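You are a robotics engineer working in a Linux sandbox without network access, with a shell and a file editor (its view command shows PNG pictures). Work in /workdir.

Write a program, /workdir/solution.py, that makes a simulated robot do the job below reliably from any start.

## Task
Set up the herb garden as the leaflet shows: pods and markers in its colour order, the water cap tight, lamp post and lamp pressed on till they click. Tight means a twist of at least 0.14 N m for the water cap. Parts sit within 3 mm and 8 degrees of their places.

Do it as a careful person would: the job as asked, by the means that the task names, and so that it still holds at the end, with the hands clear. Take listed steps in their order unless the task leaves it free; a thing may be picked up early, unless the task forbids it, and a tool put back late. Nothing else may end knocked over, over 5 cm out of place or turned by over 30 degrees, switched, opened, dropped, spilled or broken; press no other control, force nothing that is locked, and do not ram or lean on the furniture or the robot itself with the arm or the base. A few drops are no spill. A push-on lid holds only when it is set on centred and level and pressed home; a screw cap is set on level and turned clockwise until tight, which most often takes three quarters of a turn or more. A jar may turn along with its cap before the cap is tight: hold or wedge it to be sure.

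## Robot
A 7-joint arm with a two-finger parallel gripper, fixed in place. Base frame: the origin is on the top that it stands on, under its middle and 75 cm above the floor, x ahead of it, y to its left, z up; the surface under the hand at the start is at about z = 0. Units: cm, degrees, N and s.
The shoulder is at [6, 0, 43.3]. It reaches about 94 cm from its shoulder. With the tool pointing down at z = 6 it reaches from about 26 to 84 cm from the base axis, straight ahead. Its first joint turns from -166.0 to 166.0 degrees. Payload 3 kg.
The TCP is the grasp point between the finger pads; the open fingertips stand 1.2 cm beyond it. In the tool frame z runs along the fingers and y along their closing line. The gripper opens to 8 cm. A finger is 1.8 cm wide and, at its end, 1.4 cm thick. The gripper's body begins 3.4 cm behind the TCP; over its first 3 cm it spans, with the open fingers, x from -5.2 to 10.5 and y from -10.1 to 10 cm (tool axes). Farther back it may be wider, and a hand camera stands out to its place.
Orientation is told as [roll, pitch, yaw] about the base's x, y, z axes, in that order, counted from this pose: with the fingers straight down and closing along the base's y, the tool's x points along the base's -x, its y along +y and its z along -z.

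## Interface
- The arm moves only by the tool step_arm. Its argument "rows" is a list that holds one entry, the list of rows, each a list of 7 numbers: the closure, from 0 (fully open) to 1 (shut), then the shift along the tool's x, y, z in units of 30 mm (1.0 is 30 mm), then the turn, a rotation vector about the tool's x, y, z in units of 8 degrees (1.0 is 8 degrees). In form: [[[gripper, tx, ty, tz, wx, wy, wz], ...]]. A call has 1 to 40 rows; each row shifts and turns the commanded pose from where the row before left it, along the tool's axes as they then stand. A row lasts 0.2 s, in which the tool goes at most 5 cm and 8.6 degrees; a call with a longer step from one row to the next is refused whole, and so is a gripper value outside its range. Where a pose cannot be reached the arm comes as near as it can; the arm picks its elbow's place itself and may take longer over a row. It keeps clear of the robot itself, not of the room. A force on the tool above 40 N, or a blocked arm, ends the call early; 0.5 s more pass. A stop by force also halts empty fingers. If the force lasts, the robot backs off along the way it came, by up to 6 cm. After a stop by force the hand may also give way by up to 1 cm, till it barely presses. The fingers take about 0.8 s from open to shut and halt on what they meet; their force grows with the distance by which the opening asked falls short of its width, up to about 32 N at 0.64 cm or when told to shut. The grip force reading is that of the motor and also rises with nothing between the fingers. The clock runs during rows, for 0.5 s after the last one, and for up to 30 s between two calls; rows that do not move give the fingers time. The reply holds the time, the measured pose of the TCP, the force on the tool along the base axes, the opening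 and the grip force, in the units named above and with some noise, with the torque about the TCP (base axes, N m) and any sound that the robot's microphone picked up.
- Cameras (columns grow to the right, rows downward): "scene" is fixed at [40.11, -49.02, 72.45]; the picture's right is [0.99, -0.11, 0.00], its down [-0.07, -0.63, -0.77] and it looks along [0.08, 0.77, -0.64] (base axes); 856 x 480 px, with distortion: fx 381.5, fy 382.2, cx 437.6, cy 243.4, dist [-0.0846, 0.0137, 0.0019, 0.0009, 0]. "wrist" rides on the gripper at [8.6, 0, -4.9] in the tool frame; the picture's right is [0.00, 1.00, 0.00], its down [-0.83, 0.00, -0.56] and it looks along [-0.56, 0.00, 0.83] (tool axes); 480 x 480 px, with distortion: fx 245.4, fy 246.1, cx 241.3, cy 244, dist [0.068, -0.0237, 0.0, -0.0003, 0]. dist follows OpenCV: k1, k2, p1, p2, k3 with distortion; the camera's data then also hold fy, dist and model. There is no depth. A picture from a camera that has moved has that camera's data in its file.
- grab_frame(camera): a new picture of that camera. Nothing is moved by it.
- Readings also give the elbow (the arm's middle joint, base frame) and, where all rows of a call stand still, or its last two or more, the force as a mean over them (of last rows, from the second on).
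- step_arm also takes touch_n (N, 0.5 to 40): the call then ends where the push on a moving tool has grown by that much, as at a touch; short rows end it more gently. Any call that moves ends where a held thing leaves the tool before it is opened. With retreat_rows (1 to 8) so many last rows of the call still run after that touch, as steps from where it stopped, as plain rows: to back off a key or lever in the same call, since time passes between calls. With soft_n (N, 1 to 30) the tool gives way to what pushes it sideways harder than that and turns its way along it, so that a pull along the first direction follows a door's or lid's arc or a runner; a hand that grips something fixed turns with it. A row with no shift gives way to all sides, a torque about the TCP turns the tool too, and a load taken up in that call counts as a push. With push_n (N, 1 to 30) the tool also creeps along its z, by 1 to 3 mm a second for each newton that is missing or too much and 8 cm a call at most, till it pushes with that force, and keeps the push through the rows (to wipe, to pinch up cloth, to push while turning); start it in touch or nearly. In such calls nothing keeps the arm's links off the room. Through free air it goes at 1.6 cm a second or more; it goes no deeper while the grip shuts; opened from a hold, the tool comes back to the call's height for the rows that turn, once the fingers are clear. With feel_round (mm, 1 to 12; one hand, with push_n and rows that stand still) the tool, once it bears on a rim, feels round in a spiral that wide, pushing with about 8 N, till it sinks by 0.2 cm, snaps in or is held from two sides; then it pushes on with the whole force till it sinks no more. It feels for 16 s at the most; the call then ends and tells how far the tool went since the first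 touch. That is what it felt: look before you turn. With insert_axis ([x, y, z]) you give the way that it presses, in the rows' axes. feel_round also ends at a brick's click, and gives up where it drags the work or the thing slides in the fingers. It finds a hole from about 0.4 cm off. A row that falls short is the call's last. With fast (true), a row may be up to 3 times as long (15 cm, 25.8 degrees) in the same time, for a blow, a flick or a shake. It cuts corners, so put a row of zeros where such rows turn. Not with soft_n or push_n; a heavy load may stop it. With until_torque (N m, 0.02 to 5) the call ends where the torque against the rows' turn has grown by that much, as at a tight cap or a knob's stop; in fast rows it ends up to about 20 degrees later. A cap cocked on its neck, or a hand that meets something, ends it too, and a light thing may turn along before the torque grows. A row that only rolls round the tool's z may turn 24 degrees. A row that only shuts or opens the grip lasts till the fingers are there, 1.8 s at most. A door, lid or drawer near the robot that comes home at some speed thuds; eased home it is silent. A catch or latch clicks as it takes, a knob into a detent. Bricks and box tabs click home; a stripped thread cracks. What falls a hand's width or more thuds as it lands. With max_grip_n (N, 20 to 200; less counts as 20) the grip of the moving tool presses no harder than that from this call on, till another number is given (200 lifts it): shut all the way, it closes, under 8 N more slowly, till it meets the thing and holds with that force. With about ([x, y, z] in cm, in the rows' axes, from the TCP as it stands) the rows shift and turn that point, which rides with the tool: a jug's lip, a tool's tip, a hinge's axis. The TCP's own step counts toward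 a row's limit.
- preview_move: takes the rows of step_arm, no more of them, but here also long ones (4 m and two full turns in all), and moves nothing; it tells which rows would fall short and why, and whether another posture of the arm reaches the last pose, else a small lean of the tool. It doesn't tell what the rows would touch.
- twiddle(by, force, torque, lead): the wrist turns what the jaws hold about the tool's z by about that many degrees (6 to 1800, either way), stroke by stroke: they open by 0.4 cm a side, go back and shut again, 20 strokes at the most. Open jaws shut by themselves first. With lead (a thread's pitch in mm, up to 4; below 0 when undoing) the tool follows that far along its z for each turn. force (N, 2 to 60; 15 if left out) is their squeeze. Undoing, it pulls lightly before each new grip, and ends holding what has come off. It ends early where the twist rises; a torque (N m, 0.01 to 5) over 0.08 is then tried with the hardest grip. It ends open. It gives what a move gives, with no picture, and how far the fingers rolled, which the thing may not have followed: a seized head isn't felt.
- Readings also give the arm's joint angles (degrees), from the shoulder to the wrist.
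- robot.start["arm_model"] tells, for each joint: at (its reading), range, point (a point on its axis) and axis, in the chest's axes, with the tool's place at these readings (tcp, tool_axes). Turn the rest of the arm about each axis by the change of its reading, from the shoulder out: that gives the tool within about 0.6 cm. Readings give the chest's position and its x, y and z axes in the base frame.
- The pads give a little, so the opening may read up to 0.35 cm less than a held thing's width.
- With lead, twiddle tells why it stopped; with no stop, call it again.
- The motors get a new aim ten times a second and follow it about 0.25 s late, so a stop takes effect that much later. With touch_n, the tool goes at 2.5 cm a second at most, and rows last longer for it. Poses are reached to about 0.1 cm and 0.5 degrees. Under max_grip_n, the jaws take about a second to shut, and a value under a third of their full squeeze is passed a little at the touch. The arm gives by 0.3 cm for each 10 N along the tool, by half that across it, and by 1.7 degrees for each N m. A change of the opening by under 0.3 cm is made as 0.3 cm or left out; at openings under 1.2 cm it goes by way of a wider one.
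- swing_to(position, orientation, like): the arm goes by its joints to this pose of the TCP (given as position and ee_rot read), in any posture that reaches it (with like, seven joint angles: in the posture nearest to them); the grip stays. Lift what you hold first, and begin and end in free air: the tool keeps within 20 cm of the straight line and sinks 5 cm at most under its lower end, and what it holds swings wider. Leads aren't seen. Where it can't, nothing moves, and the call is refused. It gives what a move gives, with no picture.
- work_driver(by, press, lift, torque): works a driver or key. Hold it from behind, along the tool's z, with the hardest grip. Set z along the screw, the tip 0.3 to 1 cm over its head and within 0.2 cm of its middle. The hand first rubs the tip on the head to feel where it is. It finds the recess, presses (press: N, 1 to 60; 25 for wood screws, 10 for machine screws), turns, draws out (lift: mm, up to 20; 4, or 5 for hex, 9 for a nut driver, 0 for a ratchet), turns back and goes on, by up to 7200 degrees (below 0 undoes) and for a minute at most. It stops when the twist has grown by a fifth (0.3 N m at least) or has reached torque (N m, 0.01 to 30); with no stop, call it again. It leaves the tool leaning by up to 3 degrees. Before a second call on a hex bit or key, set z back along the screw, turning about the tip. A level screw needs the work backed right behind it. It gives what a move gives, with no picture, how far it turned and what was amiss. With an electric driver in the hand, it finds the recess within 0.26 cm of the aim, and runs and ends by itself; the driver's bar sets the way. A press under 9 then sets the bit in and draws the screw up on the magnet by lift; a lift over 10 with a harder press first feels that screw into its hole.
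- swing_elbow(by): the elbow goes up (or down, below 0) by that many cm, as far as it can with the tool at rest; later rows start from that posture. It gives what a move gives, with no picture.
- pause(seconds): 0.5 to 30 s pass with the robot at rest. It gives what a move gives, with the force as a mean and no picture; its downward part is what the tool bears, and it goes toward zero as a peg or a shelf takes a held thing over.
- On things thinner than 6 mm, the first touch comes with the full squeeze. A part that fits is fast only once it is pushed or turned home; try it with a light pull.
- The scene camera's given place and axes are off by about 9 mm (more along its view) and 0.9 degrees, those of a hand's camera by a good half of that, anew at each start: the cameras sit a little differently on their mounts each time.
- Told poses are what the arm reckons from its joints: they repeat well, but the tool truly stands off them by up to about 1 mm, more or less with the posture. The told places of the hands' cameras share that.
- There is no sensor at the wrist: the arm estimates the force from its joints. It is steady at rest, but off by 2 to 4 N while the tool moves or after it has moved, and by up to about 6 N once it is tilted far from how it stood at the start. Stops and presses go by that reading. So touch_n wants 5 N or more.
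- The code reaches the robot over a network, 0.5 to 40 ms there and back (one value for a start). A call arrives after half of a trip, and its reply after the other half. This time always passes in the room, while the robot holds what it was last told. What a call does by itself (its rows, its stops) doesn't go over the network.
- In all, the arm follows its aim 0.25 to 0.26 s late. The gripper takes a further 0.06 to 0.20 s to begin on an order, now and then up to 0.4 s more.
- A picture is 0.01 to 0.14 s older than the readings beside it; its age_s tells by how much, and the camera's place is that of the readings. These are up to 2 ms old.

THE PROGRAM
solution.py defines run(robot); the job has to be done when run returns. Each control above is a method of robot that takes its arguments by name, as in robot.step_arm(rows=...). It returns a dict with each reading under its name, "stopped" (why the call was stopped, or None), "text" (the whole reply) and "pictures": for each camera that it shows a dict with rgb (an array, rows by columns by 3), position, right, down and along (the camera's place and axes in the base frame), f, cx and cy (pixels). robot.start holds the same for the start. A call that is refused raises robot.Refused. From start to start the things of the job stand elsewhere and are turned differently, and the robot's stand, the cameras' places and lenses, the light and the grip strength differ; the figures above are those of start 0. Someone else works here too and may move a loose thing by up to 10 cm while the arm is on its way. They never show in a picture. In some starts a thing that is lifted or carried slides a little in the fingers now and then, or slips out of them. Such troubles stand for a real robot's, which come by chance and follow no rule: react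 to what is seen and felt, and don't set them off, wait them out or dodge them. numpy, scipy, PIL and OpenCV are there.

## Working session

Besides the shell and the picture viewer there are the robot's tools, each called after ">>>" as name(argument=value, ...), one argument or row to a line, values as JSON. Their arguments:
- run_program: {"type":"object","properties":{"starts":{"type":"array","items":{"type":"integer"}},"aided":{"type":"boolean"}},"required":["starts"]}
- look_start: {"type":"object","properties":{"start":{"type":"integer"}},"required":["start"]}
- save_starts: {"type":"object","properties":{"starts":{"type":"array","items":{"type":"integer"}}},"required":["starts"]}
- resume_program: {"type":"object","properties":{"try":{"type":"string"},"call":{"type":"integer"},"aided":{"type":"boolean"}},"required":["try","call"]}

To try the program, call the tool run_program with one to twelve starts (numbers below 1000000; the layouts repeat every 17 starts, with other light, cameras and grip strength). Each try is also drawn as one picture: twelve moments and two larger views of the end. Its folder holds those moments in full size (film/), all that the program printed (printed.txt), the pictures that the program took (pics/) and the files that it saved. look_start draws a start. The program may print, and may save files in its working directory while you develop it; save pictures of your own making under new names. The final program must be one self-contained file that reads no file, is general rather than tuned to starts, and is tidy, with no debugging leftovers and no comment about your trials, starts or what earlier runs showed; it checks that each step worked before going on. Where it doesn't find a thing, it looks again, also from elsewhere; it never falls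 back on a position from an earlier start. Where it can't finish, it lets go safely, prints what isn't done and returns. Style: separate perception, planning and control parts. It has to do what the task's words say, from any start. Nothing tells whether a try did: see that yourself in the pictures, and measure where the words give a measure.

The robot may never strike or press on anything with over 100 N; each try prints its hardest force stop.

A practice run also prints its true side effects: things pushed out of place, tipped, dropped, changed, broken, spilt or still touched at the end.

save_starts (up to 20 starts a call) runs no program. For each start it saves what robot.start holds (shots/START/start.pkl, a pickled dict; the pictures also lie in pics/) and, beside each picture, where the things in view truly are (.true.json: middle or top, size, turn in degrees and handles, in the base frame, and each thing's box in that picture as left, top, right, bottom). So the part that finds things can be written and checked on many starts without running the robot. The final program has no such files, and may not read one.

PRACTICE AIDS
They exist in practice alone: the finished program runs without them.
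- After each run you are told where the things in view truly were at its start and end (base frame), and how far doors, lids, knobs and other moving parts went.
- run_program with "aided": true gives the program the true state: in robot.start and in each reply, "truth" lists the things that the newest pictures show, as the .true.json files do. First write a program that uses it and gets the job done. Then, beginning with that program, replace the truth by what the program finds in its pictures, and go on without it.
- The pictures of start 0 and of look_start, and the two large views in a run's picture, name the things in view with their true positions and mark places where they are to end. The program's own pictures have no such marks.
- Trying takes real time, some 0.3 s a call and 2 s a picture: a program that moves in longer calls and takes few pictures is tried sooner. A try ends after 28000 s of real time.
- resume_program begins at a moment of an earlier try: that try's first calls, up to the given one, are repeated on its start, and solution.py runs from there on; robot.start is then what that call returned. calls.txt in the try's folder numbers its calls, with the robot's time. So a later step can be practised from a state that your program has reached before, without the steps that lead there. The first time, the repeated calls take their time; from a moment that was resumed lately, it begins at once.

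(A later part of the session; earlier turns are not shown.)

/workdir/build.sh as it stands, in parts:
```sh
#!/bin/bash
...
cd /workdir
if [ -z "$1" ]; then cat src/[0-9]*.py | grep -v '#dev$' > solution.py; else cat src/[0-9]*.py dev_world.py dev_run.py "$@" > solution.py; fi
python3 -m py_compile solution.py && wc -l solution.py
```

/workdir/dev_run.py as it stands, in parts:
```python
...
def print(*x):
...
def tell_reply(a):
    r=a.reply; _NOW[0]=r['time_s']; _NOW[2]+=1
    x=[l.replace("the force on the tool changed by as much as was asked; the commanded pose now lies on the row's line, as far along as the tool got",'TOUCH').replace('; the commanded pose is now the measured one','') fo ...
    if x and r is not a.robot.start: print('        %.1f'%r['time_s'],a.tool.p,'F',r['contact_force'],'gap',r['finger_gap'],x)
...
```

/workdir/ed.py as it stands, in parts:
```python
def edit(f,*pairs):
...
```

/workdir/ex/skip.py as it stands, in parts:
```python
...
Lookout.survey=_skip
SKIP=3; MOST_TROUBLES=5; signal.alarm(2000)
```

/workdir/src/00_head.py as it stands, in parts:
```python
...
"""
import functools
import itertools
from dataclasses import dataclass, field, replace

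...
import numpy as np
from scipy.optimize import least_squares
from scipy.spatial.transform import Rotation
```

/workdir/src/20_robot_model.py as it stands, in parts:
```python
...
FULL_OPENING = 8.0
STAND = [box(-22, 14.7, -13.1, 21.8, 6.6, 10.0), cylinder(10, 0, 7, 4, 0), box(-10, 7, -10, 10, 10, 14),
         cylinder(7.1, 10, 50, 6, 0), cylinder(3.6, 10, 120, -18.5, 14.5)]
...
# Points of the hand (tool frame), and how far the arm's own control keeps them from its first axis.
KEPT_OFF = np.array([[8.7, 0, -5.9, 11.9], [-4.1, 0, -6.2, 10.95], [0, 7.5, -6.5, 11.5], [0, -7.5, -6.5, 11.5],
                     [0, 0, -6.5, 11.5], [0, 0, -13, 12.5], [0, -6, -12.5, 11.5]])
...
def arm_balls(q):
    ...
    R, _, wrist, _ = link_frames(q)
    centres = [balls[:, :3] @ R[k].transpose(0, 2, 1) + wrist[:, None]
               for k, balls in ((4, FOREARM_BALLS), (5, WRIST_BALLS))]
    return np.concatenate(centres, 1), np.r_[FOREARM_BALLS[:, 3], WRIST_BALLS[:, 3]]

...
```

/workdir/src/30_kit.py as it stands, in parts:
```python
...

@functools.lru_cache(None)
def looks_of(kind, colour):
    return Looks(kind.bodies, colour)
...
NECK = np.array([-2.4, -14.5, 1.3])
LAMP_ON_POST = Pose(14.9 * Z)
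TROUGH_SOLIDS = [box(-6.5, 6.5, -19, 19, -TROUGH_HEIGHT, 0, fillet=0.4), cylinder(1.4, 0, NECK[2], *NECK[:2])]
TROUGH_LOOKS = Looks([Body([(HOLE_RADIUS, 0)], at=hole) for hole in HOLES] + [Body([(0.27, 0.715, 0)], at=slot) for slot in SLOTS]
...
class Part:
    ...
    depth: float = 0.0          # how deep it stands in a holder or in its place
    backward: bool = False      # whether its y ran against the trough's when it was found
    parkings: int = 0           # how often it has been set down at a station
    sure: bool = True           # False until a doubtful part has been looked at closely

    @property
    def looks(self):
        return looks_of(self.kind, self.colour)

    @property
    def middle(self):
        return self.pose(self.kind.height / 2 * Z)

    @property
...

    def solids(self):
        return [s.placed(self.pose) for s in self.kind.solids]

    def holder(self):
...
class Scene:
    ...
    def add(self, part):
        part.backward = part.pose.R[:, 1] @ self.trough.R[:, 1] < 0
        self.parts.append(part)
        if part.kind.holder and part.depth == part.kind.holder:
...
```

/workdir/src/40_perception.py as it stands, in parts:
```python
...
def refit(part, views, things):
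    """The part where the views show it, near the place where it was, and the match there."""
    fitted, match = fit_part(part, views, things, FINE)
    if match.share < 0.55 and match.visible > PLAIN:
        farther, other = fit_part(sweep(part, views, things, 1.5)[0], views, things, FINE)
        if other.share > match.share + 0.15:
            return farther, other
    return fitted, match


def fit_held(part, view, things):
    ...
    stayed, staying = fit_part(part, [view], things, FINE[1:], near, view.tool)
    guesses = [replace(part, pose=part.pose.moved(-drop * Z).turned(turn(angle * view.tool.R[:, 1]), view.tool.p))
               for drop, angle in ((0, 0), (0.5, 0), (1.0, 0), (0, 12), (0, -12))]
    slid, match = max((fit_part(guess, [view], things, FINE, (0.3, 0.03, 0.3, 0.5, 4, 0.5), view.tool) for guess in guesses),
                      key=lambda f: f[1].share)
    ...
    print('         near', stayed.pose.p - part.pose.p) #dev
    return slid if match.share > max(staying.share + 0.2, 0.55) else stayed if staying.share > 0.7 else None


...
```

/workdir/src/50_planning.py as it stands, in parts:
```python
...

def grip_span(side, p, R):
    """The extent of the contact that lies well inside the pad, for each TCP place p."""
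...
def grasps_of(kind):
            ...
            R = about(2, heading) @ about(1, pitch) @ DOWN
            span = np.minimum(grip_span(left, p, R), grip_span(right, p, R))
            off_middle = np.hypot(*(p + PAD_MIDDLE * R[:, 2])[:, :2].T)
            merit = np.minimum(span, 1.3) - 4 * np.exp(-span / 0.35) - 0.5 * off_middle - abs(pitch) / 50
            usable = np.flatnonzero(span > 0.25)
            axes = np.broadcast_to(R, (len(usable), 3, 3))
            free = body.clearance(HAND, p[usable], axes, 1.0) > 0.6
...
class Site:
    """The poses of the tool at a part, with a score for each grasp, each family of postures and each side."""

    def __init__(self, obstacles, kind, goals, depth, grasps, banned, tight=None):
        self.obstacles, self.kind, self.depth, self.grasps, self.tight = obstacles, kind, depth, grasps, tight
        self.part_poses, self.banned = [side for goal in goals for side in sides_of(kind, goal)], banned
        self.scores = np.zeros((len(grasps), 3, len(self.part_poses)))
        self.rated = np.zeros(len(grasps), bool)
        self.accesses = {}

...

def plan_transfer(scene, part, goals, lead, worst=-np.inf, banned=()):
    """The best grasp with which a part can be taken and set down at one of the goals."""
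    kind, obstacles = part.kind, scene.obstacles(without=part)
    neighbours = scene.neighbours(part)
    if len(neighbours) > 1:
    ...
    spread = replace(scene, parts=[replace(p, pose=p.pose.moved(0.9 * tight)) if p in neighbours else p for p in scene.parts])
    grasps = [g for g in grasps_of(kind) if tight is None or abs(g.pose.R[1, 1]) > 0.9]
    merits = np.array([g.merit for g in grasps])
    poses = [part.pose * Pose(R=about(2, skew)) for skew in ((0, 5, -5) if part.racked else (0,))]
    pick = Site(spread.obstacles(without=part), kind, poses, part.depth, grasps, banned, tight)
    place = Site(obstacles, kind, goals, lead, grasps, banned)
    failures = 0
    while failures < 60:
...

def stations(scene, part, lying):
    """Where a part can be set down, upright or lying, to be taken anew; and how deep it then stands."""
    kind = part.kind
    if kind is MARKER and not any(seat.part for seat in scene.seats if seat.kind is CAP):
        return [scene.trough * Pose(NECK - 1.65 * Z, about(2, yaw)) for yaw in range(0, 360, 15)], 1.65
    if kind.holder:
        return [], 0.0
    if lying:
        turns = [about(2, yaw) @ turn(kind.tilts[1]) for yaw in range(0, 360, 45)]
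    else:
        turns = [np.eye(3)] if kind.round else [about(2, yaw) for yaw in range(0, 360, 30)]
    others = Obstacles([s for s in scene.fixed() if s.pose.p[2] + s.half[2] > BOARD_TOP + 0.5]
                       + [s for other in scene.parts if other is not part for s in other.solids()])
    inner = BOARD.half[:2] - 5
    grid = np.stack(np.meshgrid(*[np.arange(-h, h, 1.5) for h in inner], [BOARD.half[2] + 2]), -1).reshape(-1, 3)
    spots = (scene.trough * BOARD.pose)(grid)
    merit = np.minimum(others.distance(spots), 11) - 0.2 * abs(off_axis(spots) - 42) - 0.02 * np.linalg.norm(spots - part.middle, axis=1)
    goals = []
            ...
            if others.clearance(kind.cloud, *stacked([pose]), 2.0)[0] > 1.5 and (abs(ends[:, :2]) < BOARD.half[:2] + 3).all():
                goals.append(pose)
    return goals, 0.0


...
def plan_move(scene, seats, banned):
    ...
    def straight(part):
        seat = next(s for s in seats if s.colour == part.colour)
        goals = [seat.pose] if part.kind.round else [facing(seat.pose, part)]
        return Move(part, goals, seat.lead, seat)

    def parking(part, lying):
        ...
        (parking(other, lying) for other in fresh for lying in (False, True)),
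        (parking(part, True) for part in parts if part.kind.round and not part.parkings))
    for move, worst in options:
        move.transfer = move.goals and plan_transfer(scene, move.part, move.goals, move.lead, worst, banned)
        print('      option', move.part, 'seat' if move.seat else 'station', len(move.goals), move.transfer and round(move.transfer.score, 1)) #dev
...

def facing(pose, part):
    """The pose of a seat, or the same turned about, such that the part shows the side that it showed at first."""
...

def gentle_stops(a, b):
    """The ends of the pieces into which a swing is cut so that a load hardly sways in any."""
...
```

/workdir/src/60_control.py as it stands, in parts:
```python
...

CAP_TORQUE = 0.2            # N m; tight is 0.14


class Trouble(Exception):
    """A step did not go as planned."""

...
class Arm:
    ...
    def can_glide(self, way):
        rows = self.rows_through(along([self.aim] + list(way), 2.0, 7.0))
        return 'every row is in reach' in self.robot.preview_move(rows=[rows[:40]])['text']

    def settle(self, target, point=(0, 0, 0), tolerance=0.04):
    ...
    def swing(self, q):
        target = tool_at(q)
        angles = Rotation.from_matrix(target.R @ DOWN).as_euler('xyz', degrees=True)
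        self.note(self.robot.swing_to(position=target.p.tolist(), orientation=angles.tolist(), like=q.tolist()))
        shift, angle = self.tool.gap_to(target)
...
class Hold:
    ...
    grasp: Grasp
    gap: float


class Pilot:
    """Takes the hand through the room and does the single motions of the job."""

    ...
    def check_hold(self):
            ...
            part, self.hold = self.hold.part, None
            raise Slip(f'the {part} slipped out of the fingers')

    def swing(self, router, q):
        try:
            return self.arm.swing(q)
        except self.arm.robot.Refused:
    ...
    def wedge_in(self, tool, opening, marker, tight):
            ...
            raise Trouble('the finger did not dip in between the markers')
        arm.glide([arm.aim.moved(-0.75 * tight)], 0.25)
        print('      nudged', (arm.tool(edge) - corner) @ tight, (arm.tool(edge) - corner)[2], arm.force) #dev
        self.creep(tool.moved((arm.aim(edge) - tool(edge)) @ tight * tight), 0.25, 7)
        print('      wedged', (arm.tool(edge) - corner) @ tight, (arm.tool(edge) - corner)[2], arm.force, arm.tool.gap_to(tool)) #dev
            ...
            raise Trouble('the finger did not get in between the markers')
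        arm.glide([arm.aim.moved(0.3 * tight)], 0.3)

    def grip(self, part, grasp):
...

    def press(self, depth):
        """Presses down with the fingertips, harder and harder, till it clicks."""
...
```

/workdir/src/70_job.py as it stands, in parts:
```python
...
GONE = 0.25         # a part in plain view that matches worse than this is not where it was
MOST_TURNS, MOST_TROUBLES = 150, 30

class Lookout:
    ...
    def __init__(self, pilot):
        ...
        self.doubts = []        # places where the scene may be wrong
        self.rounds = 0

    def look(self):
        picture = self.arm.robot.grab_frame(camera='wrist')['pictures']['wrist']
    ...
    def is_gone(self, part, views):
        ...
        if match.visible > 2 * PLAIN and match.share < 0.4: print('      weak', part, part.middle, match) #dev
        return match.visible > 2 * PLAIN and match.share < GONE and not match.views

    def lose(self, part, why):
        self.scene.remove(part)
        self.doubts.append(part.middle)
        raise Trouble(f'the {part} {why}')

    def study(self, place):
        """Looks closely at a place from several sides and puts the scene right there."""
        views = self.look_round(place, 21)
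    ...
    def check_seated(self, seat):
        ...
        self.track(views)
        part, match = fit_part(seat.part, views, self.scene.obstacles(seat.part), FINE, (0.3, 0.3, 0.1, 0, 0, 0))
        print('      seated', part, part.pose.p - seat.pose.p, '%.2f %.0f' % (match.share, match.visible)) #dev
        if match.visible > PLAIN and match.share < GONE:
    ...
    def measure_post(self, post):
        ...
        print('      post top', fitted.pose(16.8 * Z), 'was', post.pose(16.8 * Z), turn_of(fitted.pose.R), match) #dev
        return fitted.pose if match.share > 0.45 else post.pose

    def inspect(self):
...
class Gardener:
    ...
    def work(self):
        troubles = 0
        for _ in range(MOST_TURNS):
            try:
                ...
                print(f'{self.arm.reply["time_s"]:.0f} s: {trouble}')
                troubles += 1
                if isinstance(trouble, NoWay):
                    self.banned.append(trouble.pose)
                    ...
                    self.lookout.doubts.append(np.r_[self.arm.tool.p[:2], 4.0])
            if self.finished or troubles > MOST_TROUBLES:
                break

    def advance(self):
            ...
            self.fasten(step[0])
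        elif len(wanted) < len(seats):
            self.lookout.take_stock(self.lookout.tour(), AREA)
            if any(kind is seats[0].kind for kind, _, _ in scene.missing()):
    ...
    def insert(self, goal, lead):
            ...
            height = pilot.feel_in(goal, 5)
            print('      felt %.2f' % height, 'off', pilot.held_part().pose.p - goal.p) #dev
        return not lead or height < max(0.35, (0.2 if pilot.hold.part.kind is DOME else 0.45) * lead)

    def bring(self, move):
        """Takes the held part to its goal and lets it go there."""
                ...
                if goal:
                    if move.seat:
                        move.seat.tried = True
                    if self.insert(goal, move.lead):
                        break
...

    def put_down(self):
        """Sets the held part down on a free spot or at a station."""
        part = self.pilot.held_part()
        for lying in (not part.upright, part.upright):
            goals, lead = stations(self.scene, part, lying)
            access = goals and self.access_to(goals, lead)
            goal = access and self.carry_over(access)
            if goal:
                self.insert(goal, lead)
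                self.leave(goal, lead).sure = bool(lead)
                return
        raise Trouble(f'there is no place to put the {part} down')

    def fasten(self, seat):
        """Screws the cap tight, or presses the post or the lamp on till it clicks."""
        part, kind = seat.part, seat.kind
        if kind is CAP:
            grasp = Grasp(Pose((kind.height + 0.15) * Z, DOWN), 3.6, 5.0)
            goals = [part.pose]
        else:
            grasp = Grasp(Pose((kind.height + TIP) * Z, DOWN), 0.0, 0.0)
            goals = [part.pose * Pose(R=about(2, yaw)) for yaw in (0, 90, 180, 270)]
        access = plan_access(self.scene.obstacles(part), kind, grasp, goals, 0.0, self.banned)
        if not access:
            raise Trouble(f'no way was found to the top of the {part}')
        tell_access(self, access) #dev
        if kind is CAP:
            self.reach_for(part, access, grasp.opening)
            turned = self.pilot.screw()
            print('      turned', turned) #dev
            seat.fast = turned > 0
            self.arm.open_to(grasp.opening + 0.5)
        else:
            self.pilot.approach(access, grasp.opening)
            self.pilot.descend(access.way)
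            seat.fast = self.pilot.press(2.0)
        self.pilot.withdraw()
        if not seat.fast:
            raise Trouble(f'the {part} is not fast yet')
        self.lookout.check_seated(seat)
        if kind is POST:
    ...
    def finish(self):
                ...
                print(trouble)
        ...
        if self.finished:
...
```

```bash
cd /workdir && grep -v "found \|pic \|near \|option" runs/024_start56/out.txt | cut -c1-200 | sed -n 1,40p; echo ......; grep -v "found \|pic \|near \|option" runs/024_start20/out.txt | cut -c1-230 | tail -48; ls runs/024_start20
```

```text
   trough [36.31 20.52  8.8 ] [ 0.    0.   -0.07] mount [0.65 0.08 0.18] [ 0.04 -0.6  -0.28] Match(share=(0.98), visible=(1082.0), views=11)
      track [0. 0.] -0.07 0.99 1082
   missing []
  == 22 s (real 130) red marker [18.12  9.13  3.4 ] seat score -6.2 width 3.60
     access p=[18.12  9.13  6.2 ] yaw -179 pitch -0 roll 0 leg [2.  1.5 4.9] [  28.   14.   -4.  164. -152.   -2.   -4.]
     access p=[31.42 28.12 11.95] yaw 180 pitch -0 roll 0 leg [ 0.  -2.8  4.6] [  66.   24.  -26.  131. -159.  -29.   23.]
62 s: no way to [18.1  9.1  6.2]
  == 62 s (real 192) yellow marker [18.1  -5.88  3.4 ] station score -13.4 width 3.60
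     access p=[18.93 -5.96  6.2 ] yaw 175 pitch -5 roll 0 leg [ 2.2 -1.   4.9] [-20.  16.   9. 162. 153.  -7.  20.]
     access p=[33.09  5.8  13.25] yaw 15 pitch -5 roll 0 leg [0.  0.  5.3] [ -38.    9.   58.  152.  156.  -20. -154.]
102 s: no way to [18.9 -6.   6.2]
  == 102 s (real 286) red marker [18.12  9.13  3.4 ] station score -2.2 width 3.60
     access p=[18.53  9.17  5.78] yaw 6 pitch 40 roll 0 leg [2.  1.5 4.9] [-83.  84.  65. 160. -74.  90.  68.]
     access p=[34.25  5.81 12.83] yaw -30 pitch 40 roll 0 leg [0.  0.  5.4] [-43.   6.  43. 153.  18.  59.  17.]
      locate red marker [0.01 0.07 0.  ] [ 0.    0.   -0.29] 0.73 30 / 0.73 30
      locate red marker [-0.02 -0.04  0.  ] [ 0.    0.   -0.36] 0.84 72 / 0.90 42
        149.2 [18.52  9.6   5.99] F [1.4, 1.0, 1.5] gap 4.6 ['stopped in row 10: TOUCH']
      dipped 0.27 -0.26 of -0.89 [1.4 1.  1.5]
      nudged -0.26 -0.15 [ 0.5 -4.5  5.4]
      wedged -0.23 -0.77 [ 3.  -8.9  4.7] ((0.75), (0.75))
      gripped 3.5 [  4.5 -12.5   4.7]
         held: staying 0.45 slid 0.51 foot [ 0.19 -0.11 -0.99] turn [-0.23  0.61  0.22]
      track [-0.02 -0.02] -0.02 0.98 148
        171.8 [34.31  5.73 12.89] F [1.2, 2.0, -0.1] gap 3.5 ['stopped in row 21: TOUCH']
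      lowered 0.03 of 1.65
  == 177 s (real 397) red marker [33.88  5.99 10.45] seat score -0.5 width 3.60
     access p=[33.88  5.99 12.62] yaw -30 pitch -10 roll 0 leg [0.  0.  5.3] [ 17.   7.  11. 153. 147. -18. -91.]
     access p=[31.39 28.09 11.32] yaw -0 pitch -10 roll 0 leg [0.  0.  5.4] [ 52.  20.   7. 133. 152. -24. -97.]
      locate red marker [-0.36  0.22  0.  ] [ 0.    0.   -5.09] 0.60 30 / 0.60 30
      locate red marker [ 0.2  -0.11  0.  ] [ 0.    0.   -9.51] 0.73 73 / 0.80 43
191 s: the red marker stands otherwise than thought
  == 193 s (real 420) red marker [33.71  6.1  10.45] seat score -1.2 width 3.60
     access p=[34.01  5.81 12.62] yaw -45 pitch -20 roll 0 leg [0.  0.  5.4] [ 82.  14. -44. 155. 140. -16. -58.]
     access p=[31.8  28.09 11.32] yaw -0 pitch -20 roll 0 leg [0.  0.  5.4] [ 89.  22. -25. 138. 147. -17. -82.]
      locate red marker [-0.17  0.16  0.  ] [0.   0.   8.95] 0.69 32 / 0.69 32
199 s: the red marker stands otherwise than thought
  == 199 s (real 433) red marker [33.55  6.26 10.45] seat score -1.3 width 3.60
     access p=[33.38  6.38 12.62] yaw 144 pitch 15 roll 0 leg [0.  0.  5.4] [ 73.   9. -40. 155. 147. -15. 101.]
     access p=[31.18 28.09 11.32] yaw 180 pitch 15 roll 0 leg [0.  0.  5.4] [ 72.  20. -11. 136. 151. -20.  89.]
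      locate red marker [ 0.25 -0.32  0.  ] [0.   0.   1.04] 0.88 23 / 0.88 23
......
      seated purple marker [-0.16 -0.04  0.05] 0.81 24
  == 457 s (real 898) float gauge [ 22.53 -17.84   6.2 ] seat score 0.1 width 1.20
     access p=[ 22.53 -17.84  10.8 ] yaw -60 pitch -5 roll 0 leg [0.  0.  4.6] [ -71.    7.   34.  158.  155.  -13. -133.]
     access p=[40.26  0.87 11.16] yaw -20 pitch -5 roll 0 leg [0. 0. 2.] [ -23.   16.   32.  139.  155.  -26. -130.]
      locate float gauge [-0.02 -0.16  0.  ] [0. 0. 0.] 0.71 33 / 0.71 33
      locate float gauge [ 0.04 -0.06  0.  ] [0. 0. 0.] 0.78 83 / 0.77 50
      gripped 1.11 [ 0.3  1.  -0.5]
         held: staying 0.84 slid 0.96 foot [-0.01 -0.04 -0.02] turn [-0.06 -1.26 -0.  ]
      track [-0.04 -0.  ] 0.09 0.97 125
        501.7 [40.23  0.89 11.24] F [1.2, 0.6, 0.1] gap 1.11 ['stopped in row 4: TOUCH']
      lowered 0.13 of 7.24
      track [-0.02 -0.02] 0.08 0.97 113
      seated float gauge [-0.  0. -0.] 0.52 14
  == 510 s (real 981) water cap [17.48 11.19  2.1 ] seat score -4.3 width 3.60
     access p=[17.87 11.12  3.25] yaw -10 pitch 25 roll 0 leg [1.8 1.7 5. ] [-22.  50.  55. 152. 123. -29. -85.]
     access p=[33.63  0.45 11.7 ] yaw -110 pitch 25 roll 0 leg [0.  0.  5.6] [-88.  36.  77. 152. 149. -19. -55.]
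      locate water cap [ 0.07 -0.19  0.  ] [0. 0. 0.] 0.89 26 / 0.89 26
      locate water cap [-0. -0.  0.] [0. 0. 0.] 0.89 26 / 0.00 0
      gripped 3.46 [0.5 2.9 0.6]
         held: staying 0.51 slid 0.94 foot [0.05 0.14 0.32] turn [0.03 2.28 0.01]
      track [-0.02  0.01] 0.17 0.97 109
        541.5 [33.71  0.51 11.68] F [1.8, 0.0, 0.6] gap 3.46 ['stopped in row 13: TOUCH']
      lowered 0.28 of 0.50
      track [ 0.01 -0.03] 0.09 0.96 90
      seated water cap [-0.05 -0.04  0.  ] 0.84 24
     access p=[33.76  0.8  11.65] yaw 40 pitch -0 roll 0 leg [0.  0.  5.6] [  38.   15.  -44.  148. -153.  -23.  110.]
      locate water cap [0.06 0.07 0.  ] [0. 0. 0.] 0.77 24 / 0.77 24
      locate water cap [ 0.   -0.02  0.  ] [0. 0. 0.] 0.77 60 / 0.72 36
        607.2 [34.29  0.95 11.36] F [0.5, 1.4, -1.4] gap 5.38 ['fingers rolled: 540.0', 'strokes: 4']
        635.6 [34.04  0.94 10.86] F [0.5, 1.0, -1.0] gap 5.37 ['fingers rolled: 342.0', 'strokes: 4', 'stopped: the twist at the wrist rose to the torque asked for']
      turned 882.0
        648.7 [34.07  0.89 15.65] F [0.4, 0.5, -1.8] gap 5.37 ['out of reach, approached as far as the arm can: row 3 (row 3: joint 4 at its end (1 is at the shoulder); short by 0.6 cm and 0.0 degrees)']
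      track [ 0.15 -0.  ] 0.46 0.96 74
      seated water cap [-0.46 -0.38 -0.17] 0.86 31
  == 649 s (real 1266) lamp post [17.45 19.68  9.6 ] seat score -0.6 width 1.50
     access p=[17.46 20.11 13.5 ] yaw 89 pitch 50 roll 0 leg [0.  0.  4.6] [ 35.   6.  35. 154. -18.  71.  -4.]
     access p=[40.85 19.77 18.2 ] yaw 90 pitch 50 roll 0 leg [0.  0.  4.1] [  8.  16.  37. 132. -41.  82. -19.]
      locate lamp post [-0.08 -0.15  0.  ] [0.   0.   1.21] 0.72 74 / 0.72 74
      locate lamp post [ 0.01 -0.02  0.  ] [ 0.    0.   -0.11] 0.72 183 / 0.71 110
      gripped 1.47 [ 1.2  1.7 -1.9]
         held: staying 0.64 slid 0.72 foot [-0.06  0.02  0.6 ] turn [-0.19 -1.03 -0.01]
      track [-0.01  0.07] 0.55 0.91 59
        680.4 [40.91 19.8  18.25] F [0.5, 1.5, -1.0] gap 1.46 ['stopped in row 27: TOUCH']
      lowered 0.03 of 2.90
      track [ 0.04 -0.04] 0.57 0.94 63
      seated lamp post [-0.01  0.04 -0.01] 0.58 72
Not done: lamp post, lamp
end 686 s, real 1337 s
calls.txt
film
film.png
log.pk
out.txt
pics
printed.txt
solution.py
```

```bash
cd /workdir
cp -r src tmp/src_c6
cat > tmp/e1.py <<'E'
exec(open('/workdir/ed.py').read())
edit('src/00_head.py',('from scipy.optimize import least_squares\n',''),('import functools\nimport itertools\n','import collections\nimport functools\nimport itertools\nimport warnings\n'))
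edit('src/20_robot_model.py',('[-4.1, 0, -6.2, 10.95]','[-4.1, 0, -6.2, 11.15]'),('box(-22, 14.7, -13.1, 21.8, 6.6, 10.0)','box(-22, 14.7, -13.1, 21.8, 6.6, 10.3)'))
P='src/50_planning.py'
between(P,'def grip_span(','@functools.lru_cache(None)\ndef grasps_of','''def contact_patch(side, p, R):
    """The extent and the area of the contact that lies well inside the pad, for each TCP place p."""
    local = (side - p[:, None]) @ R
    x, z = local[..., 0], local[..., 2]
    on_pad = (abs(x) < 0.78) & (abs(z - PAD_MIDDLE) < PAD_HALF - 0.08)
    extent = [np.where(on_pad, v, -9).max(1) - np.where(on_pad, v, 9).min(1) for v in (x, z)]
    return np.where(on_pad.any(1), np.hypot(*extent), 0), 0.015 * on_pad.sum(1)


''')
edit(P,('span = np.minimum(grip_span(left, p, R), grip_span(right, p, R))','span, area = np.minimum(contact_patch(left, p, R), contact_patch(right, p, R))'),
 ('''abs(pitch) / 50
''','''abs(pitch) / 50
            merit -= 0 if solid.round else 4 * np.exp(-area / 0.22)
'''),
 ('''    grasps = [g for g in grasps_of(kind) if tight is None or abs(g.pose.R[1, 1]) > 0.9]
''','''    grasps = grasps_of(kind)
    if neighbours:
        grasps = [replace(g, opening=round(g.width + 0.5, 1)) for g in grasps if abs(g.pose.R[1, 1]) > 0.9]
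'''),
 ('''grasps, banned, tight)
    place =''','''grasps, banned, tight, 0.5 * part.racked)
    place ='''),
 ('''    """The poses of the tool at a part, with a score for each grasp, each family of postures and each side."""

    def __init__(self, obstacles, kind, goals, depth, grasps, banned, tight=None):
''','''    """The poses of the tool at a part, with a score for each grasp, each family of postures and each side.
    All sides but the first cost the handicap."""

    def __init__(self, obstacles, kind, goals, depth, grasps, banned, tight=None, handicap=0.0):
'''),
 ('''        self.rated = np.zeros(len(grasps), bool)
''','''        self.handicaps = handicap * (np.arange(len(self.part_poses)) > 0)
        self.rated = np.zeros(len(grasps), bool)
'''),
 ('.transpose(0, 2, 1)\n\n    def access','.transpose(0, 2, 1) - self.handicaps\n\n    def access'),
)
between(P,'def stations(','    others = Obstacles([s for s in scene.fixed()','''def stations(scene, part, lying):
    """Where a part can be set down, upright or lying, to be taken anew; and how deep it then stands."""
    if lying:
        return free_spots(scene, part, turn(part.kind.tilts[part.kind.holder == 0])), 0.0
    if not part.kind.holder:
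        return free_spots(scene, part, np.eye(3)), 0.0
    neck = scene.trough(NECK)
    if part.kind is not MARKER or any(np.linalg.norm(other.middle - neck) < 3 for other in scene.parts if other is not part):
        return [], 0.0
    return [scene.trough * Pose(NECK - 1.65 * Z, about(2, yaw)) for yaw in range(0, 360, 15)], 1.65


def free_spots(scene, part, tilt):
    """Poses of a part with that tilt on the freest spots of the board."""
    kind = part.kind
    turns = [tilt] if kind.round and abs(tilt[2, 2]) > 0.99 else [about(2, yaw) @ tilt for yaw in range(0, 360, 45)]
''')
edit(P,('''                goals.append(pose)
    return goals, 0.0
''','''                goals.append(pose)
    return goals
'''),
 ('''        goals = [seat.pose] if part.kind.round else [facing(seat.pose, part)]
        return Move(part, goals, seat.lead, seat)
''','''        return Move(part, [seat.pose * Pose(R=about(2, yaw)) for yaw in part.facings], seat.lead, seat)
'''),
 ('''for part in parts if part.kind.round and not part.parkings))''','''for part in parts if part.kind.round and not part.parkings or not part.upright and part.parkings < 3))'''))
between(P,'def facing(','def gentle_stops','')
K='src/30_kit.py'
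edit(K,("    backward: bool = False      # whether its y ran against the trough's when it was found\n","    facings: tuple = (0,)       # the turns in its seat with which it shows the side that it showed at first\n"),
 ("        part.backward = part.pose.R[:, 1] @ self.trough.R[:, 1] < 0\n","""        if not part.kind.round:
            agreement = part.pose.R[:, 1] @ self.trough.R[:, 1] * part.upright
            part.facings = (0,) if agreement > 0.5 else (180,) if agreement < -0.5 else (0, 180)
"""),
 ('''    def solids(self):
        return [s.placed(self.pose) for s in self.kind.solids]
''','''    @property
    def parked(self):
        """Whether it is a marker that stands in the filler neck, where it is free to turn and to lean."""
        return self.kind is MARKER and self.depth > MARKER.holder and self.pose.p[2] > BOARD_TOP + TROUGH_HEIGHT - 1

    def solids(self):
        return [s.placed(self.pose) for s in self.kind.solids]
'''))
V='src/40_perception.py'
edit(V,('''    fitted, match = fit_part(part, views, things, FINE)
    if match.share < 0.55''','''    fitted, match = fit_part(part, views, things, FINE)
    if part.parked:
        shoulder = Pose(part.pose(part.depth * Z), turn_onto(part.pose.R[:, 2], Z) @ part.pose.R)
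        leaning = [replace(part, pose=shoulder * Pose(R=about(1, lean)) * Pose(-part.depth * Z)) for lean in (0, 12, -12, 24, -24)]
        fits = [fit_part(guess, views, things, FINE, (0.3, 0.3, 0.05, 0.5, 4 * (k > 0), 12), shoulder) for k, guess in enumerate(leaning)]
        return max(fits, key=lambda f: f[1].share + 0.08 * f[0].standing)
    if match.share < 0.55'''),
 ('''    guesses = [replace(part, pose=part.pose.moved(-drop * Z).turned(turn(angle * view.tool.R[:, 1]), view.tool.p))
               for drop, angle in ((0, 0), (0.5, 0), (1.0, 0), (0, 12), (0, -12))]
''','''    slides = [(0, 0), (0.5, 0), (1.0, 0)] + [(0, side * angle) for angle in (12, 26, 42) for side in (1, -1)]
    guesses = [replace(part, pose=part.pose.moved(-drop * Z).turned(turn(angle * view.tool.R[:, 1]), view.tool(PAD_MIDDLE * Z)))
               for drop, angle in slides[:5 if staying.share > 0.4 else None]]
'''),
 ('''    return slid if match.share > max(staying.share + 0.2, 0.55) else stayed if staying.share > 0.7 else None
''','''    convincing = max(staying.share + 0.2, 0.75 if part.kind is MARKER else 0.55)
    return slid if match.share > convincing else stayed if staying.share > 0.7 else None
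'''))
C='src/60_control.py'
edit(C,("CAP_TORQUE = 0.2            # N m; tight is 0.14\n","CAP_TORQUE = 0.2            # N m; tight is 0.14\nCAP_LEAD = 0.3              # how far the cap sinks in a turn\nLEAST_TURN = 270            # a cap that is hard to turn before this sits cocked\nLEAN = 0.2                  # how far a marker's top can be pushed aside in the rack\n"),
 ("""        return 'every row is in reach' in self.robot.preview_move(rows=[rows[:40]])['text']
""","""        verdict = self.robot.preview_move(rows=[rows[:40]])['text']
        if 'every row is in reach' not in verdict: print('      preview', self.q, verdict[:400]) #dev
        return 'every row is in reach' in verdict
"""),
 ("""        angles = Rotation.from_matrix(target.R @ DOWN).as_euler('xyz', degrees=True)
""","""        with warnings.catch_warnings():
            warnings.simplefilter('ignore')
            angles = Rotation.from_matrix(target.R @ DOWN).as_euler('xyz', degrees=True)
"""),
 ("""    gap: float


class Pilot""","""    gap: float
    known: bool = True          # False once it has shifted in a way that is not known


class Pilot"""),
 ("""            raise Slip(f'the {part} slipped out of the fingers')
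""","""            raise Slip(f'the {part} slipped out of the fingers')
        if self.hold and self.hold.known and abs(self.arm.gap - self.hold.gap) > 0.6:
            self.hold.known = False
            raise Trouble(f'the {self.hold.part} has shifted in the fingers')
"""),
 ("arm.glide([arm.aim.moved(-0.75 * tight)], 0.25)","arm.glide([arm.aim.moved(-((arm.aim(edge) - corner) @ tight + 1.2 * LEAN) * tight)], 0.25)"),
 ("@ tight * tight), 0.25, 7)","@ tight * tight), 0.25, 10)"),
 ("        arm.glide([arm.aim.moved(0.3 * tight)], 0.3)\n","        arm.glide([tool.moved(-LEAN * tight)], 0.3)\n"),
)
between(C,'    def press(self, depth):',None,'''    def press(self, height):
        """Comes down from that height over a part and presses it with the fingertips, harder and harder, till it clicks."""
        arm, clicks, unloaded = self.arm, self.arm.clicks, self.arm.force[2]
        if self.creep(arm.aim.moved(-(height + 0.8) * Z), 0.15, 5):
            raise Trouble('there was nothing to press on')
        start = arm.tool.p[2]
        print('      touched', arm.tool.p, arm.force) #dev
        for _ in range(40):
            if arm.clicks > clicks or arm.force[2] - unloaded > 33 or arm.reply['stopped'] and arm.force[2] > 20:
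                break
            if start - arm.tool.p[2] > 2.5:
                raise Trouble('the part gave way under the fingers')
            rows = arm.rows_through([arm.aim, arm.aim.moved(-0.12 * Z)])
            arm.aim = arm.aim.moved(-0.12 * Z)
            arm.run(rows)
        print('      pressed', arm.tool.p, arm.force, arm.clicks - clicks) #dev
        return arm.clicks > clicks

    def twiddle(self, angle, centre):
        """Turns the cap between the fingers, and brings the open fingers back over its axis.
        Returns how far they rolled, and whether they stopped at the torque asked."""
        arm = self.arm
        reply = arm.robot.twiddle(by=angle, force=25, torque=CAP_TORQUE * (1 if angle > 0 else 3), lead=10 * CAP_LEAD * np.sign(angle))
        arm.note(reply)
        arm.rest()
        arm.open_to(CAP_OPENING)
        rolled = np.sign(angle) * abs(float(reply.get('fingers rolled', 0)))
        centred = Pose(centre - CAP_LEAD * rolled / 360 * Z, turn_onto(arm.tool.R[:, 2], -Z) @ arm.tool.R)
        arm.glide([centred], 0.3, touch_n=8)
        return rolled, 'torque asked' in (reply['stopped'] or '')

    def screw(self):
        """Turns the cap till it is tight; if it binds early, undoes it and begins anew. False if it stays loose."""
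        top, turned, restarts = self.arm.tool.p, 0.0, 0
        for _ in range(9):
            rolled, hard = self.twiddle(400, top - CAP_LEAD * turned / 360 * Z)
            turned += rolled
            print('      turned', turned, hard, self.arm.tool.p, self.arm.q) #dev
            if hard and (turned > LEAST_TURN or restarts == 2):
                return True
            if hard:
                self.twiddle(-turned - 90, top + CAP_LEAD / 4 * Z)
                turned, restarts = 0.0, restarts + 1
        return False
''')
edit(C,("CAP_LEAD = 0.3 ","CAP_OPENING = 5.2\nCAP_LEAD = 0.3 "))
J='src/70_job.py'
edit(J,("MOST_TURNS, MOST_TROUBLES = 150, 30","MOST_TURNS, MOST_TROUBLES, MOST_REPEATS = 200, 40, 6"),
 ("        return match.visible > 2 * PLAIN and match.share < GONE and not match.views","        return match.visible > (5 if part.looks.tint == 'white' else 2) * PLAIN and match.share < GONE and not match.views"),
 ("        troubles = 0\n","        troubles = collections.Counter()\n"),
 ("                troubles += 1\n","                troubles[str(trouble)] += 1\n"),
 ("            if self.finished or troubles > MOST_TROUBLES:\n","            if self.finished or sum(troubles.values()) > MOST_TROUBLES or max(troubles.values(), default=0) > MOST_REPEATS:\n"),
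 ("""        self.scene.remove(part)
        self.pilot.withdraw()

    def access_to""","""        self.scene.remove(part)
        if transfer.pick.tight is not None:
            self.arm.glide([self.arm.aim.moved(LEAN * transfer.pick.tight)])
        self.pilot.withdraw()

    def access_to"""),
 ("""            print('      felt %.2f' % height, 'off', pilot.held_part().pose.p - goal.p) #dev
""","""            print('      felt %.2f' % height, 'off', pilot.held_part().pose.p - goal.p) #dev
            if np.linalg.norm((pilot.held_part().pose.p - goal.p)[:2]) > 0.9 or height < -0.9:
                return False
"""),
 ("(0.3, 0.3, 0.1, 0, 0, 0))\n        print('      seated'","(0.3, 0.3, 0.1, 0, 0, 0))\n        print('      seated'"),
)
between(J,'    def put_down(self):','        undone = [seat','''    def put_down(self):
        """Sets the held part down at a station or, failing that, on a free spot just as it is held."""
        part, known = self.pilot.held_part(), self.pilot.hold.known
        options = (stations(self.scene, part, lying) for lying in (not part.upright, part.upright) if known)
        for goals, lead in itertools.chain(options, [(free_spots(self.scene, part, part.pose.R), 0.0)]):
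            access = goals and self.access_to(goals, lead)
            goal = access and self.carry_over(access)
            if goal and self.insert(goal, lead):
                self.leave(goal, lead).sure = bool(lead)
                return
            self.pilot.withdraw()
        raise Trouble(f'there is no place to put the {part} down')

    def access_from_above(self, part, height, opening):
        grasp = Grasp(Pose((part.kind.height + height) * Z, DOWN), opening, opening)
        goals = [part.pose * Pose(R=about(2, yaw)) for yaw in range(0, 360, 360 if part.kind.round else 45)]
        access = plan_access(self.scene.obstacles(part), part.kind, grasp, goals, part.depth, self.banned)
        if not access:
            raise Trouble(f'no way was found to the top of the {part}')
        tell_access(self, access) #dev
        return access

    def fasten(self, seat):
        """Screws the cap tight, or presses the post or the lamp on till it clicks."""
        part, pilot = seat.part, self.pilot
        if part.kind is CAP:
            self.reach_for(part, self.access_from_above(part, 0.3, CAP_OPENING), CAP_OPENING)
            seat.fast = pilot.screw()
            if seat.fast:
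                part.pose = seat.pose = seat.pose.moved(-CAP_SINKS * Z)
        else:
            access = self.access_from_above(part, TIP, 0.0)
            pilot.approach(access, 0.0)
            pilot.descend(access.way)
            seat.fast = pilot.press((access.way[1].p - access.way[2].p)[2])
        pilot.withdraw()
        self.arm.open_to(FULL_OPENING)
        self.lookout.check_seated(seat)
        if not seat.fast:
            raise Trouble(f'the {part} is not fast yet')

    def finish(self):
        """Lets go of what is still held, takes the hand clear and tells what is not done."""
        pilot = self.pilot
        for action in (pilot.withdraw, self.put_down, self.put_down, pilot.set_down, pilot.withdraw):
            try:
                if pilot.hold or action == pilot.withdraw:
                    action()
            except (Trouble, self.arm.robot.Refused) as trouble:
                print(trouble)
''')
edit(J,("""        if move.seat:
            self.lookout.check_seated(move.seat)
""","""        if move.seat:
            self.lookout.check_seated(move.seat)
"""),
 ("""        elif len(wanted) < len(seats):
""","""        elif seats[0].kind is LAMP and not self.lookout.post_measured:
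            seats[0].pose = self.lookout.measure_post(scene.steps[-2][0].part) * LAMP_ON_POST
        elif len(wanted) < len(seats):
"""),
 ("        self.rounds = 0\n","        self.rounds = 0\n        self.post_measured = False\n"),
 ("""        return fitted.pose if match.share > 0.45 else post.pose
""","""        self.post_measured = True
        if match.share > 0.45:
            post.pose = fitted.pose
        return post.pose
"""))
edit(K,("LAMP_ON_POST = Pose(14.9 * Z)\n","CAP_SINKS = 0.65            # as it is screwed on\nLAMP_ON_POST = Pose(14.9 * Z)\n"))
edit(C,('''    def press(self, height):''','''    def set_down(self):
        """The last resort: lowers the held part onto whatever is below it, and lets go."""
        self.way_out = [self.arm.aim] * 2
        self.arm.glide([self.arm.aim.moved(-self.arm.aim.p[2] * Z)], 0.4, touch_n=6)
        self.let_go()

    def press(self, height):'''))
edit('dev_run.py',("and not l.startswith('joints allow')]","and not l.startswith(('joints allow','stops so far'))]"))
E
python3 tmp/e1.py && ./build.sh ex/none.py && (V=1 S="2 4" A=3 B=8 timeout 500 python3 tmp/plan.py)
```

```text
2466 solution.py
      option yellow marker seat 1 -5.2
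yellow marker score -5.23 merit 0.74 width 3.60
    pick p=[ 17.79 -10.8    5.57] yaw 180 pitch -10 roll 0 hand 0.42 tips -0.25 body 1.84 leg [0.  0.  5.5] 6 [-25.  19.   2. 161. 152. -10.   5.]
    place p=[31.09 16.1  11.32] yaw 180 pitch -10 roll 0 hand 3.00 tips 1.18 body 16.10 leg [ 0.  -1.4  2.3] 3 [ -2.  28.  34. 138. 158. -29.  50.]
      option green marker seat 1 -4.5
green marker score -4.55 merit 0.03 width 3.60
    pick p=[18.41 -5.76  5.57] yaw 5 pitch 50 roll 0 hand 1.01 tips -0.26 body 0.87 leg [ 2.2 -1.   4.9] 45 [ 90.  80. -62. 157.  65.  90. -64.]
    place p=[31.72 30.5  11.32] yaw -0 pitch 50 roll 0 hand 1.43 tips 1.06 body 26.86 leg [0.  0.  5.4] 40 [ 79.  32. -42. 126.  45.  85.   5.]
      option purple marker seat 1 None
      option red marker seat 1 -4.2
red marker score -4.20 merit -0.44 width 3.60
    pick p=[18.62  4.2   5.78] yaw -0 pitch 49 roll 0 hand 1.01 tips -0.22 body 0.22 leg [2.3 0.8 4.9] 48 [-90.  77.  64. 157. -65.  91.  59.]
    place p=[31.92 23.3  11.53] yaw -0 pitch 49 roll 0 hand 1.76 tips 1.26 body 22.03 leg [0.  0.  5.4] 47 [ 72.  25. -41. 135.  37.  79.   2.]
      option purple marker seat 1 None
      option purple marker station 24 -6.3
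purple marker score -6.30 merit -1.41 width 3.60
    pick p=[18.83 -0.8   5.78] yaw -0 pitch 51 roll 0 hand 0.61 tips 1.43 body 0.07 leg [ 2.5 -0.2  4.9] 46 [-82.  47.  59. 158. -50.  73.  38.]
    place p=[34.63  1.2  12.83] yaw -0 pitch 51 roll 0 hand 2.82 tips 1.59 body 15.87 leg [0.  0.  5.3] 56 [ 45.  20. -42. 141.  12.  77. -10.]
      option purple marker seat 1 0.4
purple marker score 0.39 merit 1.11 width 3.60
    pick p=[33.8  1.2 12.2] yaw -0 pitch -5 roll 0 hand 3.00 tips 1.26 body 6.76 leg [0.  0.  5.4] 5 [ -40.   10.   51.  152.  151.  -19. -142.]
    place p=[31.3  8.9 10.9] yaw -0 pitch -5 roll 0 hand 3.00 tips 0.83 body 6.51 leg [0.  0.  5.4] 6 [  -7.   10.   38.  154.  147.  -16. -118.]
      option float gauge seat 1 0.1
float gauge score 0.10 merit 1.11 width 1.20
    pick p=[ 22.5 -17.8  10.8] yaw -60 pitch -5 roll 0 hand 3.00 tips 3.00 body 3.55 leg [0.  0.  4.6] 3 [ -71.    7.   34.  158.  155.  -13. -133.]
    place p=[40.2   1.2  11.16] yaw 10 pitch -5 roll 0 hand 3.00 tips 1.09 body 13.26 leg [0. 0. 2.] 10 [ -33.   17.   42.  139.  154.  -25. -160.]
      option water cap seat 1 -4.2
water cap score -4.19 merit 0.07 width 3.60
    pick p=[17.5 11.2  3.3] yaw -10 pitch 30 roll 0 hand 0.58 tips 0.52 body 1.98 leg [1.8 1.7 5. ] 1 [  12.   39.    6.  143. -158.  -26. -175.]
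    place p=[33.8  1.2 11.7] yaw -110 pitch 30 roll 0 hand 3.00 tips 1.11 body 8.15 leg [0.  0.  5.6] 13 [ -76.   26.   44.  153. -144.  -19. -139.]
      option lamp post seat 1 -0.6
lamp post score -0.62 merit 0.23 width 1.50
    pick p=[17.5  20.13 13.5 ] yaw 90 pitch 50 roll 0 hand 3.00 tips 1.74 body 10.36 leg [0.  0.  4.6] 31 [ 33.   6.  37. 154. -19.  71.  -4.]
    place p=[40.8  20.13 18.2 ] yaw 90 pitch 50 roll 0 hand 3.00 tips 3.00 body 25.59 leg [0.  0.  4.1] 46 [ 11.  16.  35. 131. -41.  82. -19.]
      option lamp seat 1 -6.5
lamp score -6.46 merit -0.10 width 4.90
    pick p=[22.48  8.7   4.1 ] yaw 180 pitch 15 roll 0 hand 0.57 tips 1.51 body 2.81 leg [1.8 0.9 2. ] 1 [  15.   22.    8.  164. -157.   22.   -1.]
    place p=[38.78 19.7  23.7 ] yaw 180 pitch 15 roll 0 hand 3.00 tips 2.18 body 21.90 leg [ 0.  -1.3  2.2] 6 [ 108.   17.  -82.  137. -159.  -29.   11.]
2 49s yel -5 10s, gre -5 7s, red -4 9s, pur>st -6 7s, pur 0, flo 0, wat -4, lam -1, lam -6 9s
      option yellow marker seat 1 None
      option red marker seat 1 -1.9
red marker score -1.89 merit 0.31 width 3.60
    pick p=[18.21  9.2   5.57] yaw -0 pitch 40 roll 0 hand 1.86 tips -0.25 body 1.21 leg [2.  1.5 4.9] 16 [-87.  85.  63. 161. -76.  89.  71.]
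    place p=[31.51 28.3  11.32] yaw -0 pitch 40 roll 0 hand 2.62 tips 1.02 body 24.34 leg [0.  0.  5.4] 45 [ 79.  22. -40. 136.  40.  69.   8.]
      option yellow marker seat 1 None
      option purple marker seat 1 -4.2
purple marker score -4.19 merit -0.44 width 3.60
    pick p=[18.62  4.2   5.78] yaw -0 pitch 49 roll 0 hand 1.01 tips -0.22 body 0.22 leg [2.3 0.8 4.9] 48 [-90.  77.  64. 157. -65.  91.  59.]
    place p=[31.92 13.9  11.53] yaw -0 pitch 49 roll 0 hand 1.76 tips 1.26 body 16.42 leg [0.  0.  5.4] 53 [ 58.  19. -37. 143.  25.  74.  -1.]
      option yellow marker seat 1 None
      option green marker seat 1 -5.5
green marker score -5.54 merit -1.33 width 3.60
    pick p=[18.62 -0.8   5.99] yaw -0 pitch 53 roll 0 hand 1.10 tips -0.25 body 0.23 leg [ 2.5 -0.2  4.9] 46 [-78.  44.  57. 158. -46.  71.  35.]
    place p=[31.92 35.5  11.74] yaw -0 pitch 53 roll 0 hand 1.50 tips 1.50 body 30.36 leg [0.  0.  5.4] 32 [ 79.  38. -41. 117.  49.  91.   8.]
      option yellow marker seat 1 None
      option yellow marker station 24 -5.6
yellow marker score -5.57 merit 0.30 width 3.60
    pick p=[18.21 -5.82  5.78] yaw 175 pitch -15 roll 0 hand 0.48 tips 1.49 body 0.20 leg [ 2.2 -1.1  4.9] 15 [   6.   27.  -35.  157. -147.  -17.  -55.]
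    place p=[33.65  6.05 12.83] yaw 45 pitch -15 roll 0 hand 3.00 tips 1.69 body 8.75 leg [0.  0.  5.3] 19 [ -59.    7.   53.  157. -146.  -12.   95.]
      option yellow marker seat 1 0.1
yellow marker score 0.06 merit 1.17 width 0.60
    pick p=[33.8   6.2  12.35] yaw -45 pitch -5 roll 0 hand 3.00 tips 0.98 body 10.63 leg [0.  0.  5.4] 12 [ -8.  11.  32. 149. 151. -22. -85.]
    place p=[31.3  21.1  11.05] yaw 90 pitch -5 roll 0 hand 3.00 tips 0.98 body 15.67 leg [0.  0.  5.3] 11 [  -1.   22.   46.  141.  149.  -24. -199.]
      option float gauge seat 1 -0.2
float gauge score -0.17 merit 0.87 width 1.20
    pick p=[ 22.5 -12.8  10.8] yaw -130 pitch -15 roll 0 hand 3.00 tips 3.00 body 2.10 leg [0.  0.  4.6] 10 [  7.  11. -20. 159. 151. -20. -34.]
    place p=[40.2   6.2  11.16] yaw 10 pitch -15 roll 0 hand 3.00 tips 0.97 body 12.93 leg [0. 0. 2.] 3 [ -10.    9.   28.  146.  154.  -13. -148.]
      option water cap seat 1 -4.3
water cap score -4.27 merit 0.07 width 3.60
    pick p=[17.5 16.2  3.3] yaw -10 pitch 30 roll 0 hand 0.58 tips 0.52 body 4.23 leg [ 1.4 -0.3  5.4] 1 [  18.   39.    6.  143. -152.  -27. -175.]
    place p=[33.8  6.2 11.7] yaw -100 pitch 30 roll 0 hand 3.00 tips 1.11 body 8.81 leg [0.  0.  5.6] 12 [ -65.   27.   45.  151. -146.  -19. -136.]
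      option lamp post seat 1 -0.4
lamp post score -0.37 merit 0.43 width 1.50
    pick p=[17.5  24.84 15.3 ] yaw 90 pitch 40 roll 0 hand 3.00 tips 3.00 body 12.90 leg [0.  0.  4.6] 28 [-20.  65.  88. 147. -56. 102.  32.]
    place p=[40.8  24.84 20.  ] yaw 90 pitch 40 roll 0 hand 3.00 tips 3.00 body 28.34 leg [0.  0.  4.1] 47 [  9.  13.  39. 130. -34.  76. -22.]
      option lamp seat 1 -3.1
lamp score -3.10 merit 0.52 width 4.90
    pick p=[24.5 13.7  4.4] yaw 180 pitch 30 roll 0 hand 1.30 tips 1.71 body 4.96 leg [0.  2.9 4.8] 12 [ 113.   29.  -49.  161. -151.   14.   41.]
    place p=[40.8 24.7 24. ] yaw 180 pitch 30 roll 0 hand 3.00 tips 2.15 body 24.43 leg [0.  0.  5.1] 22 [ 125.   29.  -92.  134. -153.  -25.   17.]
4 51s red -2 12s, pur -4 12s, gre -6 11s, yel>st -6 8s, yel 0, flo -0, wat -4, lam -0, lam -3
```

```bash
cd /workdir && cat > tmp/e2.py <<'E'
exec(open('/workdir/ed.py').read())
P='src/50_planning.py'
edit(P,("def plan_transfer(scene, part, goals, lead, worst=-np.inf, banned=()):\n    \"\"\"The best grasp with which a part can be taken and set down at one of the goals.\"\"\"\n    kind, obstacles = part.kind, scene.obstacles(without=part)\n",
 "def plan_transfer(scene, move, worst, banned):\n    \"\"\"The best grasp with which a part can be taken and set down at one of the goals.\n    A weak grip counts twice if the part is to go into its seat.\"\"\"\n    part = move.part\n    kind, obstacles = part.kind, scene.obstacles(without=part)\n"),
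 ("np.array([g.merit for g in grasps])","np.array([g.merit + min(g.merit, 0) * bool(move.seat) for g in grasps])"),
 ("Site(obstacles, kind, goals, lead, grasps, banned)\n    failures","Site(obstacles, kind, move.goals, move.lead, grasps, banned)\n    failures"),
 ("plan_transfer(scene, move.part, move.goals, move.lead, worst, banned)","plan_transfer(scene, move, worst, banned)"),
 ("merit = np.minimum(span, 1.3) - 4 * np.exp(-span / 0.35) - 0.5 * off_middle","merit = np.minimum(span, 1.3) - 4 * np.exp(-span / 0.35) - 0.5 * off_middle - off_middle ** 2 / 4"),
)
E
python3 tmp/e2.py && sed -i 's/MOST_TROUBLES=5/MOST_TROUBLES=6/; s/alarm(2000)/alarm(2200)/' ex/skip.py && ./build.sh ex/skip.py && (V=1 S="2" A=3 B=8 timeout 500 python3 tmp/plan.py | tail -12 | cut -c1-170) & cd /workdir; sleep 3; (S="4 0" A=3 B=8 timeout 500 python3 tmp/plan.py); wait
```

```text
2476 solution.py
water cap score -4.20 merit 0.06 width 3.60
    pick p=[17.5 11.2  3.3] yaw -10 pitch 30 roll 0 hand 0.58 tips 0.52 body 1.98 leg [1.8 1.7 5. ] 1 [  12.   39.    6.  143. -158.  -26. -175.]
    place p=[33.8  1.2 11.7] yaw -110 pitch 30 roll 0 hand 3.00 tips 1.11 body 8.15 leg [0.  0.  5.6] 13 [ -76.   26.   44.  153. -144.  -19. -139.]
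      option lamp post seat 1 -0.6
lamp post score -0.62 merit 0.23 width 1.50
    pick p=[17.5  20.13 13.5 ] yaw 90 pitch 50 roll 0 hand 3.00 tips 1.74 body 10.36 leg [0.  0.  4.6] 31 [ 33.   6.  37. 154. -19.  71.  -4.]
    place p=[40.8  20.13 18.2 ] yaw 90 pitch 50 roll 0 hand 3.00 tips 3.00 body 25.59 leg [0.  0.  4.1] 46 [ 11.  16.  35. 131. -41.  82. -19.]
      option lamp seat 1 -6.3
lamp score -6.32 merit 0.05 width 4.90
    pick p=[25.08  8.7   4.7 ] yaw 180 pitch 18 roll 0 hand 0.45 tips 2.08 body 4.71 leg [1.8 0.8 2. ] 1 [115.  45. -44. 164. 152.  26. 107.]
    place p=[41.38 19.7  24.3 ] yaw 180 pitch 18 roll 0 hand 3.00 tips 2.16 body 24.03 leg [0.  0.  2.6] 3 [ 49.   6. -11. 132. 159. -29.  56.]
2 41s yel -5 9s, gre -5 6s, red -5 9s, pur>st -6 6s, pur 0, flo 0, wat -4, lam -1, lam -6
4 55s red -2 12s, pur -5 9s, gre -6 10s, yel>st -6 8s, yel 0, flo -0, wat -4, lam -0, lam -3 5s
0 32s yel -5 7s, gre -5 6s, red -5 8s, pur>st -6, pur 0, flo 0, wat -4, lam -1, lam -6
```

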